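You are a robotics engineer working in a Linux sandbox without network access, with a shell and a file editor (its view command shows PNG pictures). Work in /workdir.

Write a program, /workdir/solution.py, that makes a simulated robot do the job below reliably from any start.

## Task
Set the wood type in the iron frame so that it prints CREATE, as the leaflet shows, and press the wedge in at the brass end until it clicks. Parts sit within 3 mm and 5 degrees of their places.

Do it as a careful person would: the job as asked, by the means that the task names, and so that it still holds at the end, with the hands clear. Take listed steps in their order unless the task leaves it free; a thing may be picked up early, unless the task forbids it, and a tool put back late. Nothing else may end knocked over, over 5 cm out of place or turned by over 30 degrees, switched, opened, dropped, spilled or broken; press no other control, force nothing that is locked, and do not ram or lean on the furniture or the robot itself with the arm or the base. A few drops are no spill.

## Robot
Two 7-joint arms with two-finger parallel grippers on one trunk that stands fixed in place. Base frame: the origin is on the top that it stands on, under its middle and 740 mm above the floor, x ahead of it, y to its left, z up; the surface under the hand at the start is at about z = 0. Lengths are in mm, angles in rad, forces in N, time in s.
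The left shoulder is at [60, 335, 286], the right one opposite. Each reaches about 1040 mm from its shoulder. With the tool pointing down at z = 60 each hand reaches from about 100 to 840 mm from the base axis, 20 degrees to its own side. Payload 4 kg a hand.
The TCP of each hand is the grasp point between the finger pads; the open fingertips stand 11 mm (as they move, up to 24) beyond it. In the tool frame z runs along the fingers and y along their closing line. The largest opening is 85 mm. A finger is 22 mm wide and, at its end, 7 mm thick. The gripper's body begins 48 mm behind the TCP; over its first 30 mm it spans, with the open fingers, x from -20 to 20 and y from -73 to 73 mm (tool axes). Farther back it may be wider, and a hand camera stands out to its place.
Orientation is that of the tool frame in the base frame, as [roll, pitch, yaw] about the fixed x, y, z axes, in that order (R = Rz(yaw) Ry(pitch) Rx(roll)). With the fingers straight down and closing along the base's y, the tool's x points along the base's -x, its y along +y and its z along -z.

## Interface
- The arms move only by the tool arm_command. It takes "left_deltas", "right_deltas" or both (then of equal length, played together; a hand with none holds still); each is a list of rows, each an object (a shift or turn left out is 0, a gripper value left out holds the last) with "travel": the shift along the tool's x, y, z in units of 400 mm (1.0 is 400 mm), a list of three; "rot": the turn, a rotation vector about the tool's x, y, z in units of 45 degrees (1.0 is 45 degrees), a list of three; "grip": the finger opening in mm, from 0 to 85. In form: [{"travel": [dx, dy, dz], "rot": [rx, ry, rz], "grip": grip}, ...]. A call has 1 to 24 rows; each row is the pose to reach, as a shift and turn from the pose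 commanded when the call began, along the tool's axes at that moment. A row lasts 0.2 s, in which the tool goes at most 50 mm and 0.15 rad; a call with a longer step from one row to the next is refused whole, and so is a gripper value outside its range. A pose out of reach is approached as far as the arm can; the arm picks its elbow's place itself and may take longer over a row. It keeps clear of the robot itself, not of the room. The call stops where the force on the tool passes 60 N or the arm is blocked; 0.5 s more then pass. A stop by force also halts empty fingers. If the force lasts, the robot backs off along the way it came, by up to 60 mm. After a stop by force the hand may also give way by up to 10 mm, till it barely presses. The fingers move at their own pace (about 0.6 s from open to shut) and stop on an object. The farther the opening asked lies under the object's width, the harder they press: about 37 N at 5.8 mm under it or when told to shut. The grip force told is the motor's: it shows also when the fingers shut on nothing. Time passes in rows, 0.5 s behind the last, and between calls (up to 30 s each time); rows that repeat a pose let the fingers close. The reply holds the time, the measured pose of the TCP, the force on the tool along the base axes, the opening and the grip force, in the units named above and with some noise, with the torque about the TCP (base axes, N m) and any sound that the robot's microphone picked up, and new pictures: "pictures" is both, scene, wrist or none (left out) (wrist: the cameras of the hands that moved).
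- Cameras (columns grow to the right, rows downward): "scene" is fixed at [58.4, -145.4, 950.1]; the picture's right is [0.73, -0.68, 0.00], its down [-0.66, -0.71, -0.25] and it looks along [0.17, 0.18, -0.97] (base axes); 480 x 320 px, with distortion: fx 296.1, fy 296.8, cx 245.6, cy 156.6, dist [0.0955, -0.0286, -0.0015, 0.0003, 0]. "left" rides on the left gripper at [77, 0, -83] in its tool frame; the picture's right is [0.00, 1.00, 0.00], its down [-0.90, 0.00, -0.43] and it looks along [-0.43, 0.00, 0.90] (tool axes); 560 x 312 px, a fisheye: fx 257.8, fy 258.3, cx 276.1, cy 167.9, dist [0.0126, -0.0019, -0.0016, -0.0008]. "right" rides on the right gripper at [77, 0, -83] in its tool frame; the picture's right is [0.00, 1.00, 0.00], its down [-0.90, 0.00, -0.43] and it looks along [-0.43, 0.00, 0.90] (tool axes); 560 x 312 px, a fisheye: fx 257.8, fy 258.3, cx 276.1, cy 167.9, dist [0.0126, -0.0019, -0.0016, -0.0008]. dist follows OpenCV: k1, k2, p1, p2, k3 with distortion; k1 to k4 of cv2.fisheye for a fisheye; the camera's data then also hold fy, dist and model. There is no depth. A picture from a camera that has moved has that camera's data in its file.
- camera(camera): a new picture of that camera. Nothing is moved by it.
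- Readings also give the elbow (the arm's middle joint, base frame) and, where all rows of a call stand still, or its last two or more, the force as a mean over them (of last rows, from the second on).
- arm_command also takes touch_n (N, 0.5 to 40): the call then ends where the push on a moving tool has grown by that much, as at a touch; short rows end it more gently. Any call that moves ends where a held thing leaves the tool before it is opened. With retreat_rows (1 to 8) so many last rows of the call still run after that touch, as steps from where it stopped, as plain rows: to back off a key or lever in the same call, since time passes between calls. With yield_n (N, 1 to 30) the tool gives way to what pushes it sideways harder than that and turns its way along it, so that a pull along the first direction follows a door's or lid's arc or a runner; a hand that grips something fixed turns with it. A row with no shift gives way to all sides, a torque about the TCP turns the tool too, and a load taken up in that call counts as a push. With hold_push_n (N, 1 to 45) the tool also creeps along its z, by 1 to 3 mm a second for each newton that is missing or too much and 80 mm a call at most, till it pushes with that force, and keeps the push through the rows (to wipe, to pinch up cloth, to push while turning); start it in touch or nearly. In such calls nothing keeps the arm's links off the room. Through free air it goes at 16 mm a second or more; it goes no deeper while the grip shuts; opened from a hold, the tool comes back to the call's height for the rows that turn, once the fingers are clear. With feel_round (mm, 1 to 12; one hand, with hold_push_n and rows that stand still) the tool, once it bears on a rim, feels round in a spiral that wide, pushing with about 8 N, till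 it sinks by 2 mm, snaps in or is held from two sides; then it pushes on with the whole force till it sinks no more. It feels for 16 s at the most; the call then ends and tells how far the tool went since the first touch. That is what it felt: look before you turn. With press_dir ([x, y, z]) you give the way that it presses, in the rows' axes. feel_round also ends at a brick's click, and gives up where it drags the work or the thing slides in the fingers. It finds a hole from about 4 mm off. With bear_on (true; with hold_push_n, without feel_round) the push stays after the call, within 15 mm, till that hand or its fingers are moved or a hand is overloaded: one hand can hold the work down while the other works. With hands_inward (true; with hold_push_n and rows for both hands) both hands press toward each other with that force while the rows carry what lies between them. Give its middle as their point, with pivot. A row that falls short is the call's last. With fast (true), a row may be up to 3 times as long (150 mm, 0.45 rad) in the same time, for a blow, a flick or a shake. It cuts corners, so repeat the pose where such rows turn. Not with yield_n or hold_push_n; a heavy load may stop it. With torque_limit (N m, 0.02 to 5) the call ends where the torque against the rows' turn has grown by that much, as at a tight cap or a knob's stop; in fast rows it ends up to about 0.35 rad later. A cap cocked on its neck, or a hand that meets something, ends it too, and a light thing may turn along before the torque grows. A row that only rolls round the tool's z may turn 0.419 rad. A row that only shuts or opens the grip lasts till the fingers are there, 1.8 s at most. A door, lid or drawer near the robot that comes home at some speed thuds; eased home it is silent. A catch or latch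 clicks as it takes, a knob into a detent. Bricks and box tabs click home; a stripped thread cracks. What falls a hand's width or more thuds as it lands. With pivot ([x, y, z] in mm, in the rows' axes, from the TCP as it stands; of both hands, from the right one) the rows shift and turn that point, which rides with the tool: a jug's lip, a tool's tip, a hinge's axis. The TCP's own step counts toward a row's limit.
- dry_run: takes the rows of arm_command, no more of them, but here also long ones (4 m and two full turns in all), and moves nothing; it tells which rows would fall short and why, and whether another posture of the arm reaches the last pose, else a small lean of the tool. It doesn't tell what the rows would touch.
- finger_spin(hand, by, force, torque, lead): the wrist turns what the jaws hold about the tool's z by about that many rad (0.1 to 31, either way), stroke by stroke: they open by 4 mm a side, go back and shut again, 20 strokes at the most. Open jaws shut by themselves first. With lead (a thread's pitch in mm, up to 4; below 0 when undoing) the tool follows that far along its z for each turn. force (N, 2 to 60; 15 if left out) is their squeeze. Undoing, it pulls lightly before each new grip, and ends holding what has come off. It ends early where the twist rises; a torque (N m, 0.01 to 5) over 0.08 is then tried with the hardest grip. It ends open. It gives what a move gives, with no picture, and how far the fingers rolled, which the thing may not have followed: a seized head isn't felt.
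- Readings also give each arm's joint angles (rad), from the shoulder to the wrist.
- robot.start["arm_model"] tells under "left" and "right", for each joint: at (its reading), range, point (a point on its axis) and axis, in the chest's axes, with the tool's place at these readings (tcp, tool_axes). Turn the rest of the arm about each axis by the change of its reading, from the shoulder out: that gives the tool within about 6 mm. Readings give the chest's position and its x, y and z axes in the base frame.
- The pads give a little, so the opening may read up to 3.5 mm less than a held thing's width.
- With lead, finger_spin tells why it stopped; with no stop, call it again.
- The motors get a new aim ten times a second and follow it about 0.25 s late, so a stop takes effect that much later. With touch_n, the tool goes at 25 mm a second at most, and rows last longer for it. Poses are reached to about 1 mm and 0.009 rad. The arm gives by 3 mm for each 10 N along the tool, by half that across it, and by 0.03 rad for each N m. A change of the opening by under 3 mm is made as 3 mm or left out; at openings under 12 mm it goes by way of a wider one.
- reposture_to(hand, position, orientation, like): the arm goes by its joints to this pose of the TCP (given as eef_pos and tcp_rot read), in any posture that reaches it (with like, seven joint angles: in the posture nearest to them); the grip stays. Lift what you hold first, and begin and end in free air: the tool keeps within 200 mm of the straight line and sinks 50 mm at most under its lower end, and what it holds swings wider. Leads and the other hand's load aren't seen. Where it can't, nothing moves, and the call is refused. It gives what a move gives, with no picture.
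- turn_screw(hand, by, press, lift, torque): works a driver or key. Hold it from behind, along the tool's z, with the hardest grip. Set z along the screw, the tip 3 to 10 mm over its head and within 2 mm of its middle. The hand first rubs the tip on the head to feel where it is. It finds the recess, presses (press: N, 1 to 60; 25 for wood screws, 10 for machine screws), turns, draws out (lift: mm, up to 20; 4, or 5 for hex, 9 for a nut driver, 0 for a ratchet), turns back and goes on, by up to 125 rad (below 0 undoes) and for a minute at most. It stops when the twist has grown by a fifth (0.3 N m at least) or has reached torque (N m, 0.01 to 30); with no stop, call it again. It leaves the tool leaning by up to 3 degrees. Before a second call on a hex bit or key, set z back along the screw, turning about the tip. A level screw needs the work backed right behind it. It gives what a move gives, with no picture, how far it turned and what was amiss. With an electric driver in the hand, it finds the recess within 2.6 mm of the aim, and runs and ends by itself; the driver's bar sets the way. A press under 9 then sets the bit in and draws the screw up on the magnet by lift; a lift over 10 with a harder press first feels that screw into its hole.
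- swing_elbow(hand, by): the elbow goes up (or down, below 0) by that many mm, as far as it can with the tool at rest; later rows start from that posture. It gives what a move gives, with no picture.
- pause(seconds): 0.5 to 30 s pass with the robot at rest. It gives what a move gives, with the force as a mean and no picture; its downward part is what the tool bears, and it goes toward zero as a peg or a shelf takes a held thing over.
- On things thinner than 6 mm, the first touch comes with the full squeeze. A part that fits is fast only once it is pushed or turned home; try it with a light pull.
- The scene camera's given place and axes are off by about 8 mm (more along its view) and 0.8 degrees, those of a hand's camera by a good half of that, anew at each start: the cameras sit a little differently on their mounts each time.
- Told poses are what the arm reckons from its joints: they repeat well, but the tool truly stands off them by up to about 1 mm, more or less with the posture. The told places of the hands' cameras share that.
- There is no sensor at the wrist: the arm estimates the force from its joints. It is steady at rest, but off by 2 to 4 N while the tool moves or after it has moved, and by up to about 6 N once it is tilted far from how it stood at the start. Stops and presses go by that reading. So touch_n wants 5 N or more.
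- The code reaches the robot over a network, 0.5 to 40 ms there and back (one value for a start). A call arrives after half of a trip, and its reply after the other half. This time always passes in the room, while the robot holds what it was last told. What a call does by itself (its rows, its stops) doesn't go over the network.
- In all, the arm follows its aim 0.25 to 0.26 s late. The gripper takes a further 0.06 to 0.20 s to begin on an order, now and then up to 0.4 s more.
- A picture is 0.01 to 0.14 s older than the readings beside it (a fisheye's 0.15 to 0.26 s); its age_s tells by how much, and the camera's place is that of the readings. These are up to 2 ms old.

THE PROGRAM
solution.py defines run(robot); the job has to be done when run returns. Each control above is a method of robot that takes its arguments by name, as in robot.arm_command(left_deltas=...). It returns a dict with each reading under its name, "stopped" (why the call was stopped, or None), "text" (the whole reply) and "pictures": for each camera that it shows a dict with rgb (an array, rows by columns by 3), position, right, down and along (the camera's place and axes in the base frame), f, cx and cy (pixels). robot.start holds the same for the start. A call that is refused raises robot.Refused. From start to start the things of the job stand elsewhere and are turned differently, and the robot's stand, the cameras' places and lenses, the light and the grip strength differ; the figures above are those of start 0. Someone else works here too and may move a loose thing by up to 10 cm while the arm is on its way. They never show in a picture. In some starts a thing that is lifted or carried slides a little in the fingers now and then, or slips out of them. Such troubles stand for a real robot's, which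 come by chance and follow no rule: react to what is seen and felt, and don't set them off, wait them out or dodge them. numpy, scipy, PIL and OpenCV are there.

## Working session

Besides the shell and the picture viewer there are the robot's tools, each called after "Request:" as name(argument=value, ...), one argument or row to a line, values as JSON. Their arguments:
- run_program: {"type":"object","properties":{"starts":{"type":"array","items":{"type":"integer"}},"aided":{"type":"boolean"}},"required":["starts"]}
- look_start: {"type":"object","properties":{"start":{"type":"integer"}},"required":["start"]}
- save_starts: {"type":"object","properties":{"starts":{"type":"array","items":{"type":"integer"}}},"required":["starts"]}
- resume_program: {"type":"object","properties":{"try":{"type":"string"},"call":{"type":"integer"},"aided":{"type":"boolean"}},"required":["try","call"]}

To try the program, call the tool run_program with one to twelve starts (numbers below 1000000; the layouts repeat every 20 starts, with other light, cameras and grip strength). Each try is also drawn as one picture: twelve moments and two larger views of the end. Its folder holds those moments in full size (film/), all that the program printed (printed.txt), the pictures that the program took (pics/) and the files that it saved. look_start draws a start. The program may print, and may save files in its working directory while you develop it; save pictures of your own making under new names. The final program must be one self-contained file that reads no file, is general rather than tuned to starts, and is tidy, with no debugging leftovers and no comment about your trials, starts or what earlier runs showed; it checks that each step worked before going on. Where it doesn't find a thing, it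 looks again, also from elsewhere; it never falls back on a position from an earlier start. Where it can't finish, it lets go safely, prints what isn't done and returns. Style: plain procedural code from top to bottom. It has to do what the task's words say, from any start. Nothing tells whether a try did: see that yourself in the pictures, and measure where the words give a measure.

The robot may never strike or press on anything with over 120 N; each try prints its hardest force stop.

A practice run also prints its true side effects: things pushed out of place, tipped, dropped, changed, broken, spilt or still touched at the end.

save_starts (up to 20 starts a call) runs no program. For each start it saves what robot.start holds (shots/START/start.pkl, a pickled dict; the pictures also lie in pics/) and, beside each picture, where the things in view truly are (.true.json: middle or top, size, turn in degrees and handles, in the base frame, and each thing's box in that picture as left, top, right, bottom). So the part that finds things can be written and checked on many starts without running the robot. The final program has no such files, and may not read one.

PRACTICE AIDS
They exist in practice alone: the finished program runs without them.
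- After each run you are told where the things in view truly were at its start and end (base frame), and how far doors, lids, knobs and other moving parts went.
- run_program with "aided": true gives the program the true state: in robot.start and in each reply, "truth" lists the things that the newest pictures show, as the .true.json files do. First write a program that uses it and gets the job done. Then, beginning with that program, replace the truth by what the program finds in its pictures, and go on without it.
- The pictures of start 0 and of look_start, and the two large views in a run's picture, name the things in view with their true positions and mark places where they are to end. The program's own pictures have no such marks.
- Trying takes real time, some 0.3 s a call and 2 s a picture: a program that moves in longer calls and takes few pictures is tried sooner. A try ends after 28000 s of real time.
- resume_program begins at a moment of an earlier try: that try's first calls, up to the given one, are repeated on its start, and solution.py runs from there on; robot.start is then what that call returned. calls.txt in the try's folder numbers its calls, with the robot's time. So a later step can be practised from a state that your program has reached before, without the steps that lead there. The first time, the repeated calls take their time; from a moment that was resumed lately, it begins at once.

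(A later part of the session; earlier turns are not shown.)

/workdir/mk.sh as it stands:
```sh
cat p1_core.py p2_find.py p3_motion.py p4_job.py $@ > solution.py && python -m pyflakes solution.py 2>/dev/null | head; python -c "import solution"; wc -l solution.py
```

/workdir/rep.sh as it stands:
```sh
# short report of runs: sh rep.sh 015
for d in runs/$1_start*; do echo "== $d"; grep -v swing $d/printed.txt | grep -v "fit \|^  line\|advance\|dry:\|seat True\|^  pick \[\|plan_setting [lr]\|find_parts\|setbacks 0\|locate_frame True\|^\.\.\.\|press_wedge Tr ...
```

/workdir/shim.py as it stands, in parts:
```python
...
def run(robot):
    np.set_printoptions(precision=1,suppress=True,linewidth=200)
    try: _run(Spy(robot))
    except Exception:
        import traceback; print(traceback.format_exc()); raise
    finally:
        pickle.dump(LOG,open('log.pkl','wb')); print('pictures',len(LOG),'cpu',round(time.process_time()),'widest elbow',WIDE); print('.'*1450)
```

Request:
resume_program(
  try="017_start9",
  call=655,
  aided=true,
)

```text
start 9: the program ran to its end; ended at 1505 s after 494 calls; force stops 0; side effects: none; picture: runs/019_start9/film.png
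truly, at the start (base frame, mm): iron type frame middle [253.0, 11.0, 9.0], turned -180.0 degrees; letter c block middle [241.0, -178.0, 17.0], turned -85.0 degrees; letter r block middle [314.0, 231.0, 17.0], turned -97.0 degrees; letter e block middle [229.0, 296.0, 17.0], turned 3.0 degrees; letter a block middle [234.0, 224.0, 17.0], turned -83.0 degrees; letter t block middle [319.0, -182.0, 17.0], turned 81.0 degrees; letter e block middle [241.0, -250.0, 17.0], turned -103.0 degrees; flower block middle [310.0, 303.0, 17.0], turned -72.0 degrees; red wedge middle [319.0, -254.0, 16.0], turned -83.0 degrees; word stamp leaflet middle [546.0, -52.0, 133.0], turned -90.0 degrees; letter tray middle [290.0, 299.0, 6.0], turned -87.0 degrees; wedge tray middle [299.0, -249.0, 6.0], turned -91.0 degrees; letter n block middle [238.0, -320.0, 17.0], turned -82.0 degrees; letter k block middle [231.0, 366.0, 17.0], turned -94.0 degrees
truly, at the end (base frame, mm): iron type frame middle [253.0, 11.0, 9.0], turned -180.0 degrees; letter c block middle [174.0, 11.0, 20.0], turned -180.0 degrees; letter r block middle [199.0, 11.0, 20.0], turned -180.0 degrees; letter e block middle [223.0, 11.0, 20.0], turned -180.0 degrees; letter a block middle [248.0, 11.0, 20.0], turned -180.0 degrees; letter t block middle [274.0, 11.0, 20.0], turned -180.0 degrees; letter e block middle [297.0, 11.0, 20.0], turned -180.0 degrees; flower block middle [318.0, 11.0, 20.0], turned 0.0 degrees; red wedge middle [336.0, 11.0, 19.0], turned 0.0 degrees; pink t-shirt middle [265.0, 557.0, 22.0], its own corners (two of the hem, then the upper outer ends) [[288.0, 507.0, 3.0], [259.0, 561.0, 2.0], [327.0, 590.0, 1.0], [150.0, 513.0, 2.0]], the middle of its top edge [230.0, 602.0,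 2.0], 22% lying open
 -260.2   14.    -1.5    0. ] -> [340.7  10.4  16.   -0.   -0. ] gap 47
     fit pick wedge [0.5 0.4] 0.1° m0.80
  pick [ 319.1 -259.8   14.    -1.5    0. ]
    swing r [286.1, -263.1, 634.1] -> [240.1, -218.3, 648.9] [ 0.  -0.2 -0.5]
     fit seat wedge [1.7 0.8] 0.0° m0.67
     fit seat frame [-0.  -0.4] 0.1° m0.96
  seat True
     fit check_line frame [0.3 0.3] -0.0° m0.85
  line C-0 R-0 E-0 A+0 T-0 E-1 f-1 w+0
  advance True
    >#483 press_wedge r None snap [340.6, 10.0, 52.8] [-5.1, -6.4, 25.0] 25
    SHORT #484 rise right [340.2  11.1  70.   -3.1  -0. ] [340.   10.8  57.8  -3.1   0. ] [ 1.2  0.6  0.4  1.9 -0.4  0.7 -0.5] [160.9, -100.1, 624.1]
  press_wedge True
     fit check_line frame [-0.1 -0.1] -0.0° m0.85
  line C-0 R-0 E-0 A+0 T+0 E-1 f-1 w+0
    swing reposture right None [ 0.9  0.4  0.2  1.3 -0.1  1.5  0.6] [-0.3  0.2  0.   1.3 -0.   1.6  1.6] 3.8
    swing park right True [-0.3  0.2  0.   1.3 -0.   1.6  1.6]
CREATE is set and the wedge has clicked.
pictures 59 cpu 56 widest elbow {'left': 369.0, 'right': 466.1}
......................................................................................................................................................................................................................................................................................................................................................................................................................................................................................................................................................................................................................................................................................................................................................................................................................................................................................................................................................................................................................................................................................................................................................................................................................................................................................................................................................................................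....................................................................................................................
```

```bash
cd /workdir && sh rep.sh 018 200 | cut -c1-190;  sh rep.sh 019 200 | cut -c1-190; grep -h reposture runs/01[89]*/printed.txt | cut -c1-150 | head -40; grep -h locate_frame runs/01[89]*/printed.txt
```

```text
== runs/018_start5
  calibrate frame(306.5 49.5 9.0 138° m0.92 s0.68)
  calibrate frame(306.5 48.6 9.0 138° m0.92 s0.68)
  search None
  plan_setting None
  plan_moving left [160.8 421.6   8.4   3.3  -0.6] -> [348.9 350.7  14.4   2.6  -0.6] gap 36
STEP #180 flower pic 26 setbacks 1
  examine flower(350.3 349.9 16.8 61° m0.82 s0.93)
     truth flower block [351.0, 350.0, 17.0] -120.0 tilt 0
  examine wedge(355.0 -236.8 16.5 90° m0.76)
     truth red wedge [356.0, -238.0, 16.0] -90.0 tilt 0
    >#287 press_wedge r None snap [372.4, -10.0, 52.8] [-1.3, -4.2, 24.7] 25
    SHORT #288 rise right [372.4  -9.1  70.   -0.7  -0. ] [371.7  -9.6  58.6  -0.7  -0. ] [ 0.6  0.6 -0.3  1.8  0.3  0.7  1.4] [268.2, -193.0, 624.9]
CREATE is set and the wedge has clicked.
pictures 41 cpu 29 widest elbow {'left': 454.0, 'right': 365.0}
== runs/019_start9
  calibrate frame(252.3 10.8 9.0 -180° m0.94 s0.70)
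  calibrate frame(252.7 9.8 9.0 180° m0.93 s0.70)
  search None
  examine E(211.3 -436.3 10.9 93° up[-1.0, 0.0, 0.0] m0.84) face[-0.1  1.   0. ]
     truth letter e block [212.0, -435.0, 11.0] 92.0 tilt 90
  plan_moving right [ 210.4 -436.3    8.6   -3.1   -0.3] -> [ 249.1 -250.    14.7   -3.1   -0.3] gap 37
STEP #275 E pic 37 setbacks 1
  examine E(249.4 -251.8 16.9 90° up[-1.0, 0.0, 0.0] m0.76) face[0. 1. 0.]
     truth letter e block [250.0, -251.0, 17.0] -147.0 tilt 90
  plan_moving right [ 249.4 -253.1   14.8   -1.6   -0.6] -> [ 248.4 -190.    17.5    0.     0.7] gap 48
  examine wedge(318.7 -253.8 16.5 97° m0.76)
     truth red wedge [319.0, -254.0, 16.0] -83.0 tilt 0
    >#483 press_wedge r None snap [340.6, 10.0, 52.8] [-5.1, -6.4, 25.0] 25
    SHORT #484 rise right [340.2  11.1  70.   -3.1  -0. ] [340.   10.8  57.8  -3.1   0. ] [ 1.2  0.6  0.4  1.9 -0.4  0.7 -0.5] [160.9, -100.1, 624.1]
CREATE is set and the wedge has clicked.
pictures 59 cpu 56 widest elbow {'left': 369.0, 'right': 466.1}
    swing reposture right None [ 0.2  0.1 -0.3  1.6  0.1  1.4  0.9] [-0.3  0.2 -0.   1.3  0.   1.6  1.6] 3.3
    swing reposture left None [ 0.9  0.3  0.2  1.4 -0.1  1.5 -1.3] [-0.3  0.2  0.   1.3 -0.   1.6  1.6] 8.9
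    swing reposture right None [ 0.9  0.4  0.2  1.3 -0.1  1.5 -0.1] [-0.3  0.2  0.1  1.3 -0.   1.6  1.6] 5.6
    swing reposture left None [-0.1  0.  -0.1  1.7  0.   1.4  1.6] [-0.3  0.2  0.   1.3 -0.   1.6  1.6] 1.7
    swing reposture right None [ 0.1  0.1 -0.2  1.6  0.   1.4  1.2] [-0.3  0.2  0.   1.3 -0.   1.6  1.6] 2.7
    swing reposture left None [-0.1  0.1 -0.1  1.7  0.   1.4  1.6] [-0.3  0.2  0.   1.3 -0.   1.6  1.6] 1.8
    swing reposture right None [ 0.1  0.1 -0.3  1.6  0.   1.4  1.2] [-0.3  0.2  0.   1.3  0.   1.6  1.6] 2.7
    swing reposture left None [ 0.3  0.4 -0.6  1.3  0.2  1.5  0.6] [-0.4  0.2 -0.   1.3  0.   1.6  1.6] 3.6
    swing reposture right None [ 0.7  0.4 -0.1  1.2  0.   1.5  2.8] [-0.3  0.2  0.   1.3 -0.   1.6  1.6] 4.9
    swing reposture left None [ 1.1  0.4  0.5  1.3 -0.2  1.5 -0.3] [-0.3  0.2  0.   1.3 -0.   1.6  1.6] 6.3
    swing reposture right None [ 0.9  0.4  0.2  1.3 -0.1  1.5 -0.1] [-0.3  0.2  0.1  1.3 -0.   1.6  1.6] 5.6
    swing reposture right None [ 0.1  0.2 -0.4  1.6  0.1  1.4  0.9] [-0.4  0.2 -0.1  1.3  0.   1.6  1.6] 3.4
    swing reposture left None [ 1.2  0.4  0.7  1.3 -0.3  1.6 -2. ] [-0.3  0.2  0.1  1.3 -0.   1.6  1.6] 10.9
    swing reposture right None [ 0.7  0.4 -0.2  1.2  0.1  1.5  0.5] [-0.3  0.2  0.   1.3 -0.   1.6  1.6] 3.9
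    swing reposture left None [-0.   0.1 -0.1  1.7  0.   1.4  0.8] [-0.3  0.2  0.   1.3 -0.   1.6  1.6] 3.1
    swing reposture right None [ 0.   0.1 -0.2  1.6  0.   1.4  1.2] [-0.3  0.2  0.   1.3 -0.   1.6  1.6] 1.8
    swing reposture left None [-0.1  0.1 -0.2  1.7  0.   1.4  0.8] [-0.4  0.2 -0.   1.3  0.   1.6  1.6] 3.1
    swing reposture right None [ 0.   0.1 -0.3  1.6  0.   1.4  1.2] [-0.3  0.2 -0.   1.3  0.   1.6  1.6] 1.9
    swing reposture left None [ 0.3  0.4 -0.6  1.3  0.2  1.5  0.6] [-0.3  0.2 -0.   1.3  0.   1.6  1.6] 3.5
    swing reposture right None [ 0.7  0.4 -0.1  1.2  0.   1.5  2.8] [-0.3  0.2  0.   1.3 -0.   1.6  1.6] 4.1
    swing reposture left None [ 0.6  0.4 -0.2  1.2  0.1  1.5  2.7] [-0.3  0.2  0.   1.3 -0.   1.6  1.6] 4.2
    swing reposture right None [ 0.1  0.1 -0.2  1.6  0.   1.4  1.3] [-0.3  0.2  0.   1.3 -0.   1.6  1.6] 2.4
    swing reposture left None [-0.3  0.1 -0.1  1.6  0.   1.4  2. ] [-0.3  0.2  0.   1.3 -0.   1.6  1.6] 1.8
    swing reposture right None [-1.1  0.2 -1.   1.6  0.1  1.4  2.7] [-0.3  0.2 -0.   1.3  0.   1.6  1.6] 3.8
    swing reposture left None [ 0.5  0.4 -0.4  1.2  0.1  1.5  2.4] [-0.3  0.2  0.   1.3 -0.   1.6  1.6] 3.1
    swing reposture right None [ 0.6  0.4 -0.4  1.2  0.1  1.5  0.4] [-0.3  0.2 -0.   1.3  0.   1.6  1.6] 4.1
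    swing reposture left None [ 1.2  0.4  0.7  1.3 -0.3  1.6 -1.1] [-0.3  0.2  0.   1.3 -0.   1.6  1.6] 8.4
    swing reposture right None [-0.1  0.1 -0.3  1.6  0.   1.4  2. ] [-0.3  0.2 -0.   1.3 -0.   1.6  1.6] 2.2
    swing reposture left None [ 0.6  0.4 -0.3  1.2  0.1  1.5  2.6] [-0.3  0.2  0.   1.3 -0.   1.6  1.6] 3.6
    swing reposture right None [ 0.8  0.4 -0.   1.2  0.   1.5  0.5] [-0.3  0.2  0.1  1.3 -0.   1.6  1.6] 3.8
    swing reposture left None [ 0.9  0.3  0.2  1.3 -0.1  1.5  0.6] [-0.3  0.2  0.   1.3 -0.   1.6  1.6] 3.8
    swing reposture right None [ 0.9  0.4  0.2  1.3 -0.1  1.5  0.6] [-0.3  0.2  0.   1.3 -0.   1.6  1.6] 3.8
    swing reposture left None [ 0.9  0.4  0.1  1.3 -0.   1.5 -0.2] [-0.3  0.2  0.1  1.3 -0.   1.6  1.6] 5.8
    swing reposture right None [ 0.9  0.4  0.2  1.3 -0.1  1.5  0.6] [-0.3  0.2  0.   1.3 -0.   1.6  1.6] 3.8
  locate_frame True
  locate_frame True
```

```bash
cd /workdir && sed -i "s/print('.'\*1450)/print('.'*2330)/" shim.py && sh mk.sh shim.py drop.py
```

```text
1388 solution.py
```

Request:
run_program(
  starts=[11,12,13,15,18,19],
  aided=true,
)

```text
start 11: the program ran to its end; ended at 2275 s after 1500 calls; force stops 0; side effects: none; picture: runs/020_start11/film.png
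truly, at the start (base frame, mm): iron type frame middle [237.0, 19.0, 9.0], turned 130.0 degrees; letter c block middle [244.0, -162.0, 17.0], turned -85.0 degrees; letter r block middle [304.0, 216.0, 17.0], turned -107.0 degrees; letter e block middle [232.0, 296.0, 17.0], turned -7.0 degrees; letter a block middle [225.0, 224.0, 17.0], turned -93.0 degrees; letter t block middle [322.0, -165.0, 17.0], turned 81.0 degrees; letter e block middle [245.0, -234.0, 17.0], turned -103.0 degrees; flower block middle [314.0, 287.0, 17.0], turned -82.0 degrees; red wedge middle [323.0, -237.0, 16.0], turned -83.0 degrees; word stamp leaflet middle [566.0, 6.0, 133.0], turned -89.0 degrees; letter tray middle [293.0, 288.0, 6.0], turned -97.0 degrees; wedge tray middle [304.0, -233.0, 6.0], turned -91.0 degrees; letter k block middle [247.0, 365.0, 17.0], turned -104.0 degrees; letter n block middle [243.0, -304.0, 17.0], turned -82.0 degrees
truly, at the end (base frame, mm): iron type frame middle [237.0, 19.0, 9.0], turned 130.0 degrees; letter c block middle [186.0, 78.0, 20.0], turned 130.0 degrees; letter r block middle [203.0, 59.0, 20.0], turned 130.0 degrees; letter e block middle [267.0, -16.0, 20.0], turned 130.0 degrees; letter a block middle [234.0, 22.0, 20.0], turned 130.0 degrees; letter t block middle [251.0, 3.0, 20.0], turned 130.0 degrees; letter e block middle [218.0, 41.0, 20.0], turned 130.0 degrees; flower block middle [431.0, 60.0, 10.0], turned 128.0 degrees; red wedge middle [323.0, -237.0, 16.0], turned -83.0 degrees; pink t-shirt middle [265.0, 557.0, 22.0], its own corners (two of the hem, then the upper outer ends) [[288.0, 506.0, 3.0], [259.0, 561.0, 2.0], [327.0, 589.0, 1.0], [150.0, 513.0, 2.0]], the middle of its top edge [230.0, 602.0, 2.0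], 22% lying open; letter k block middle [247.0, 365.0, 17.0], turned -104.0 degrees
] 2.8
    swing park right True [-0.3  0.2 -0.   1.3  0.   1.6  1.6]
Not done: not set: flower, wedge.
pictures 188 cpu 244 widest elbow {'left': 367.9, 'right': 403.1}
..................................................................................................................................................................................................................................................................................................................................................................................................................................................................................................................................................................................................................................................................................................................................................................................................................................................................................................................................................................................................................................................................................................................................................................................................................................................................................................................................................................................................................................................................................................................................................................................................................................................................................................................................................................................................................................................................................................................................................................................................................................................................................................................................................................................................................................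........................................................................................................................................................................................

start 12: the program ran to its end; ended at 1296 s after 948 calls; force stops 0; side effects: none; picture: runs/020_start12/film.png
truly, at the start (base frame, mm): iron type frame middle [211.0, 48.0, 9.0], turned 19.0 degrees; letter c block middle [232.0, -152.0, 17.0], turned -79.0 degrees; letter r block middle [308.0, 184.0, 17.0], turned -104.0 degrees; letter e block middle [231.0, 260.0, 17.0], turned -4.0 degrees; letter a block middle [228.0, 188.0, 17.0], turned -90.0 degrees; letter t block middle [310.0, -148.0, 17.0], turned 87.0 degrees; letter e block middle [240.0, -224.0, 17.0], turned -97.0 degrees; flower block middle [313.0, 256.0, 17.0], turned -79.0 degrees; red wedge middle [318.0, -219.0, 16.0], turned -77.0 degrees; word stamp leaflet middle [561.0, -13.0, 133.0], turned -90.0 degrees; letter tray middle [293.0, 255.0, 6.0], turned -94.0 degrees; letter k block middle [242.0, 329.0, 17.0], turned -101.0 degrees; wedge tray middle [298.0, -217.0, 6.0], turned -85.0 degrees; letter n block middle [244.0, -294.0, 17.0], turned -76.0 degrees
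truly, at the end (base frame, mm): iron type frame middle [175.0, -3.0, 9.0], turned 17.0 degrees; letter c block middle [250.0, 20.0, 20.0], turned 17.0 degrees; letter r block middle [226.0, 12.0, 20.0], turned 17.0 degrees; letter e block middle [133.0, -17.0, 20.0], turned 17.0 degrees; letter a block middle [180.0, -2.0, 20.0], turned 17.0 degrees; letter t block middle [155.0, -10.0, 20.0], turned 17.0 degrees; letter e block middle [203.0, 5.0, 20.0], turned 17.0 degrees; flower block middle [113.0, -23.0, 20.0], turned -163.0 degrees; red wedge middle [96.0, -28.0, 19.0], turned -163.0 degrees; pink t-shirt middle [265.0, 557.0, 22.0], its own corners (two of the hem, then the upper outer ends) [[288.0, 507.0, 3.0], [259.0, 561.0, 2.0], [327.0, 590.0, 1.0], [150.0, 513.0, 2.0]], the middle of its top edge [230.0, 602.0, 2.0], 22% lying open
    swing park right True [-0.3  0.2  0.   1.3 -0.   1.6  1.6]
CREATE is set and the wedge has clicked.
pictures 118 cpu 83 widest elbow {'left': 408.0, 'right': 361.9}
.........................................................................................................................................................................................................................................................................................................................................................................................................................................................................................................................................................................................................................................................................................................................................................................................................................................................................................................................................................................................................................................................................................................................................................................................................................................................................................................................................................................................................................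.................................................................................................................................................................................................................................................................................................................................................................................................................................................................................................................................................................................................................................................................................................................................................................................................................................................................................................................................................................................................

start 13: the program ran to its end; ended at 1061 s after 786 calls; force stops 0; side effects: none; picture: runs/020_start13/film.png
truly, at the start (base frame, mm): iron type frame middle [265.0, 5.0, 9.0], turned -137.0 degrees; letter c block middle [229.0, -161.0, 17.0], turned -83.0 degrees; letter r block middle [314.0, 217.0, 17.0], turned -94.0 degrees; letter e block middle [226.0, 279.0, 17.0], turned 6.0 degrees; letter a block middle [235.0, 208.0, 17.0], turned -80.0 degrees; letter t block middle [307.0, -161.0, 17.0], turned 83.0 degrees; letter e block middle [232.0, -233.0, 17.0], turned -101.0 degrees; flower block middle [307.0, 289.0, 17.0], turned -69.0 degrees; red wedge middle [310.0, -233.0, 16.0], turned -81.0 degrees; word stamp leaflet middle [543.0, 46.0, 133.0], turned -88.0 degrees; letter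 tray middle [287.0, 285.0, 6.0], turned -84.0 degrees; letter k block middle [225.0, 349.0, 17.0], turned -91.0 degrees; wedge tray middle [290.0, -230.0, 6.0], turned -89.0 degrees; letter n block middle [231.0, -303.0, 17.0], turned -80.0 degrees
truly, at the end (base frame, mm): iron type frame middle [265.0, 5.0, 9.0], turned -137.0 degrees; letter c block middle [208.0, -49.0, 20.0], turned -137.0 degrees; letter r block middle [226.0, -32.0, 20.0], turned -137.0 degrees; letter e block middle [244.0, -15.0, 20.0], turned -137.0 degrees; letter a block middle [262.0, 2.0, 20.0], turned -137.0 degrees; letter t block middle [280.0, 19.0, 20.0], turned -137.0 degrees; letter e block middle [297.0, 35.0, 20.0], turned -137.0 degrees; flower block middle [313.0, 49.0, 20.0], turned -137.0 degrees; red wedge middle [326.0, 62.0, 19.0], turned -137.0 degrees; pink t-shirt middle [265.0, 557.0, 22.0], its own corners (two of the hem, then the upper outer ends) [[288.0, 507.0, 3.0], [259.0, 561.0, 2.0], [327.0, 590.0, 1.0], [150.0, 513.0, 2.0]], the middle of its top edge [230.0, 602.0, 2.0], 22% lying open
6
    swing park left True [-0.3  0.2  0.1  1.3 -0.   1.6  1.6]
CREATE is set and the wedge has clicked.
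pictures 94 cpu 88 widest elbow {'left': 361.1, 'right': 404.9}
..........................................................................................................................................................................................................................................................................................................................................................................................................................................................................................................................................................................................................................................................................................................................................................................................................................................................................................................................................................................................................................................................................................................................................................................................................................................................................................................................................................................................................................................................................................................................................................................................................................................................................................................................................................................................................................................................................................................................................................................................................................................................................................................................................................................................................................................................................................................................................................................................................................

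start 15: the program ran to its end; ended at 1451 s after 1017 calls; force stops 0; side effects: none; picture: runs/020_start15/film.png
truly, at the start (base frame, mm): iron type frame middle [285.0, 29.0, 9.0], turned -22.0 degrees; letter c block middle [214.0, -152.0, 17.0], turned -84.0 degrees; letter r block middle [292.0, 188.0, 17.0], turned -110.0 degrees; letter e block middle [223.0, 271.0, 17.0], turned -10.0 degrees; letter a block middle [213.0, 200.0, 17.0], turned -96.0 degrees; letter t block middle [292.0, -153.0, 17.0], turned 82.0 degrees; letter e block middle [216.0, -224.0, 17.0], turned -102.0 degrees; flower block middle [305.0, 259.0, 17.0], turned -85.0 degrees; red wedge middle [294.0, -225.0, 16.0], turned -82.0 degrees; word stamp leaflet middle [565.0, 24.0, 133.0], turned -89.0 degrees; letter tray middle [284.0, 261.0, 6.0], turned -100.0 degrees; letter k block middle [241.0, 339.0, 17.0], turned -107.0 degrees; wedge tray middle [274.0, -222.0, 6.0], turned -90.0 degrees; letter n block middle [215.0, -294.0, 17.0], turned -81.0 degrees
truly, at the end (base frame, mm): iron type frame middle [286.0, 29.0, 9.0], turned -22.0 degrees; letter c block middle [358.0, 0.0, 20.0], turned -22.0 degrees; letter r block middle [335.0, 9.0, 20.0], turned -22.0 degrees; letter e block middle [245.0, 46.0, 20.0], turned -22.0 degrees; letter a block middle [290.0, 27.0, 20.0], turned -22.0 degrees; letter t block middle [266.0, 37.0, 20.0], turned -22.0 degrees; letter e block middle [313.0, 18.0, 20.0], turned -22.0 degrees; flower block middle [225.0, 54.0, 20.0], turned -22.0 degrees; red wedge middle [209.0, 61.0, 19.0], turned -23.0 degrees; pink t-shirt middle [265.0, 557.0, 22.0], its own corners (two of the hem, then the upper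 outer ends) [[288.0, 506.0, 3.0], [259.0, 561.0, 2.0], [327.0, 589.0, 1.0], [150.0, 513.0, 2.0]], the middle of its top edge [230.0, 602.0, 2.0], 22% lying open
    swing park left True [-0.3  0.2  0.1  1.3 -0.   1.6  1.6]
CREATE is set and the wedge has clicked.
pictures 114 cpu 170 widest elbow {'left': 458.0, 'right': 408.9}
.....................................................................................................................................................................................................................................................................................................................................................................................................................................................................................................................................................................................................................................................................................................................................................................................................................................................................................................................................................................................................................................................................................................................................................................................................................................................................................................................................................................................................................................................................................................................................................................................................................................................................................................................................................................................................................................................................................................................................................................................................................................................................................................................................................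.....................................................................................................................................................................................................................................................................

start 18: the program ran to its end; ended at 1493 s after 1054 calls; force stops 0; side effects: none; picture: runs/020_start18/film.png
truly, at the start (base frame, mm): iron type frame middle [322.0, 91.0, 9.0], turned 11.0 degrees; letter c block middle [297.0, -142.0, 17.0], turned -86.0 degrees; letter r block middle [340.0, 230.0, 17.0], turned -102.0 degrees; letter e block middle [260.0, 302.0, 17.0], turned -2.0 degrees; letter a block middle [260.0, 230.0, 17.0], turned -88.0 degrees; letter t block middle [375.0, -147.0, 17.0], turned 80.0 degrees; letter e block middle [296.0, -214.0, 17.0], turned -104.0 degrees; flower block middle [342.0, 302.0, 17.0], turned -77.0 degrees; red wedge middle [374.0, -219.0, 16.0], turned -84.0 degrees; wedge tray middle [354.0, -214.0, 6.0], turned -92.0 degrees; letter n block middle [292.0, -284.0, 17.0], turned -83.0 degrees; word stamp leaflet middle [613.0, 10.0, 133.0], turned -89.0 degrees; letter tray middle [322.0, 300.0, 6.0], turned -92.0 degrees; letter k block middle [268.0, 372.0, 17.0], turned -99.0 degrees
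truly, at the end (base frame, mm): iron type frame middle [323.0, 92.0, 9.0], turned 10.0 degrees; letter c block middle [400.0, 106.0, 20.0], turned 10.0 degrees; letter r block middle [375.0, 102.0, 20.0], turned 10.0 degrees; letter e block middle [351.0, 97.0, 20.0], turned 10.0 degrees; letter a block middle [327.0, 93.0, 20.0], turned 10.0 degrees; letter t block middle [302.0, 88.0, 20.0], turned 10.0 degrees; letter e block middle [279.0, 84.0, 20.0], turned 10.0 degrees; flower block middle [258.0, 80.0, 20.0], turned -170.0 degrees; red wedge middle [241.0, 77.0, 19.0], turned -169.0 degrees; letter k block middle [268.0, 372.0, 17.0], turned -99.0 degrees; pink t-shirt middle [315.0, 607.0, 22.0], its own corners (two of the hem, then the upper outer ends) [[338.0, 556.0, 3.0], [309.0, 611.0, 2.0], [377.0, 639.0, 1.0], [200.0, 563.0, 2.0]], the middle of its top edge [280.0, 652.0, 2.0], 22% lying open; letter tray middle [322.0, 300.0, 6.0], turned -92.0 degrees; letter n block middle [292.0, -284.0, 17.0], turned -83.0 degrees
   swing park right True [-0.3  0.2  0.   1.3 -0.   1.6  1.6]
CREATE is set and the wedge has clicked.
pictures 130 cpu 178 widest elbow {'left': 409.1, 'right': 361.0}
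..........................................................................................................................................................................................................................................................................................................................................................................................................................................................................................................................................................................................................................................................................................................................................................................................................................................................................................................................................................................................................................................................................................................................................................................................................................................................................................................................................................................................................................................................................................................................................................................................................................................................................................................................................................................................................................................................................................................................................................................................................................................................................................................................................................................................................................................................................................................................................................................................................................

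start 19: the program ran to its end; ended at 2088 s after 1468 calls; force stops 0; side effects: none; picture: runs/020_start19/film.png
truly, at the start (base frame, mm): iron type frame middle [216.0, 15.0, 9.0], turned 69.0 degrees; letter c block middle [241.0, -174.0, 17.0], turned -93.0 degrees; letter r block middle [300.0, 230.0, 17.0], turned -105.0 degrees; letter e block middle [224.0, 306.0, 17.0], turned -5.0 degrees; letter a block middle [221.0, 234.0, 17.0], turned -91.0 degrees; letter t block middle [318.0, -188.0, 17.0], turned 73.0 degrees; letter e block middle [232.0, -245.0, 17.0], turned -111.0 degrees; flower block middle [306.0, 301.0, 17.0], turned -80.0 degrees; red wedge middle [308.0, -260.0, 16.0], turned -91.0 degrees; word stamp leaflet middle [556.0, 4.0, 133.0], turned -89.0 degrees; wedge tray middle [289.0, -253.0, 6.0], turned -99.0 degrees; letter tray middle [286.0, 301.0, 6.0], turned -95.0 degrees; letter n block middle [219.0, -314.0, 17.0], turned -90.0 degrees; letter k block middle [236.0, 375.0, 17.0], turned -102.0 degrees
truly, at the end (base frame, mm): iron type frame middle [218.0, 15.0, 9.0], turned 69.0 degrees; letter c block middle [246.0, 88.0, 20.0], turned 69.0 degrees; letter r block middle [237.0, 64.0, 20.0], turned 69.0 degrees; letter e block middle [229.0, 42.0, 20.0], turned 69.0 degrees; letter a block middle [220.0, 19.0, 20.0], turned 69.0 degrees; letter t block middle [211.0, -5.0, 20.0], turned 69.0 degrees; letter e block middle [202.0, -27.0, 20.0], turned 69.0 degrees; flower block middle [195.0, -46.0, 20.0], turned -111.0 degrees; red wedge middle [188.0, -63.0, 19.0], turned -111.0 degrees; pink t-shirt middle [265.0, 557.0, 22.0], its own corners (two of the hem, then the upper outer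 ends) [[288.0, 507.0, 3.0], [259.0, 561.0, 2.0], [327.0, 590.0, 1.0], [150.0, 513.0, 2.0]], the middle of its top edge [230.0, 602.0, 2.0], 22% lying open; letter k block middle [236.0, 375.0, 17.0], turned -102.0 degrees
   swing park right True [-0.3  0.2  0.   1.3 -0.   1.6  1.6]
CREATE is set and the wedge has clicked.
pictures 171 cpu 186 widest elbow {'left': 396.2, 'right': 424.8}
........................................................................................................................................................................................................................................................................................................................................................................................................................................................................................................................................................................................................................................................................................................................................................................................................................................................................................................................................................................................................................................................................................................................................................................................................................................................................................................................................................................................................................................................................................................................................................................................................................................................................................................................................................................................................................................................................................................................................................................................................................................................................................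..................................................................................................................................................................................................................................................................................................................................
```

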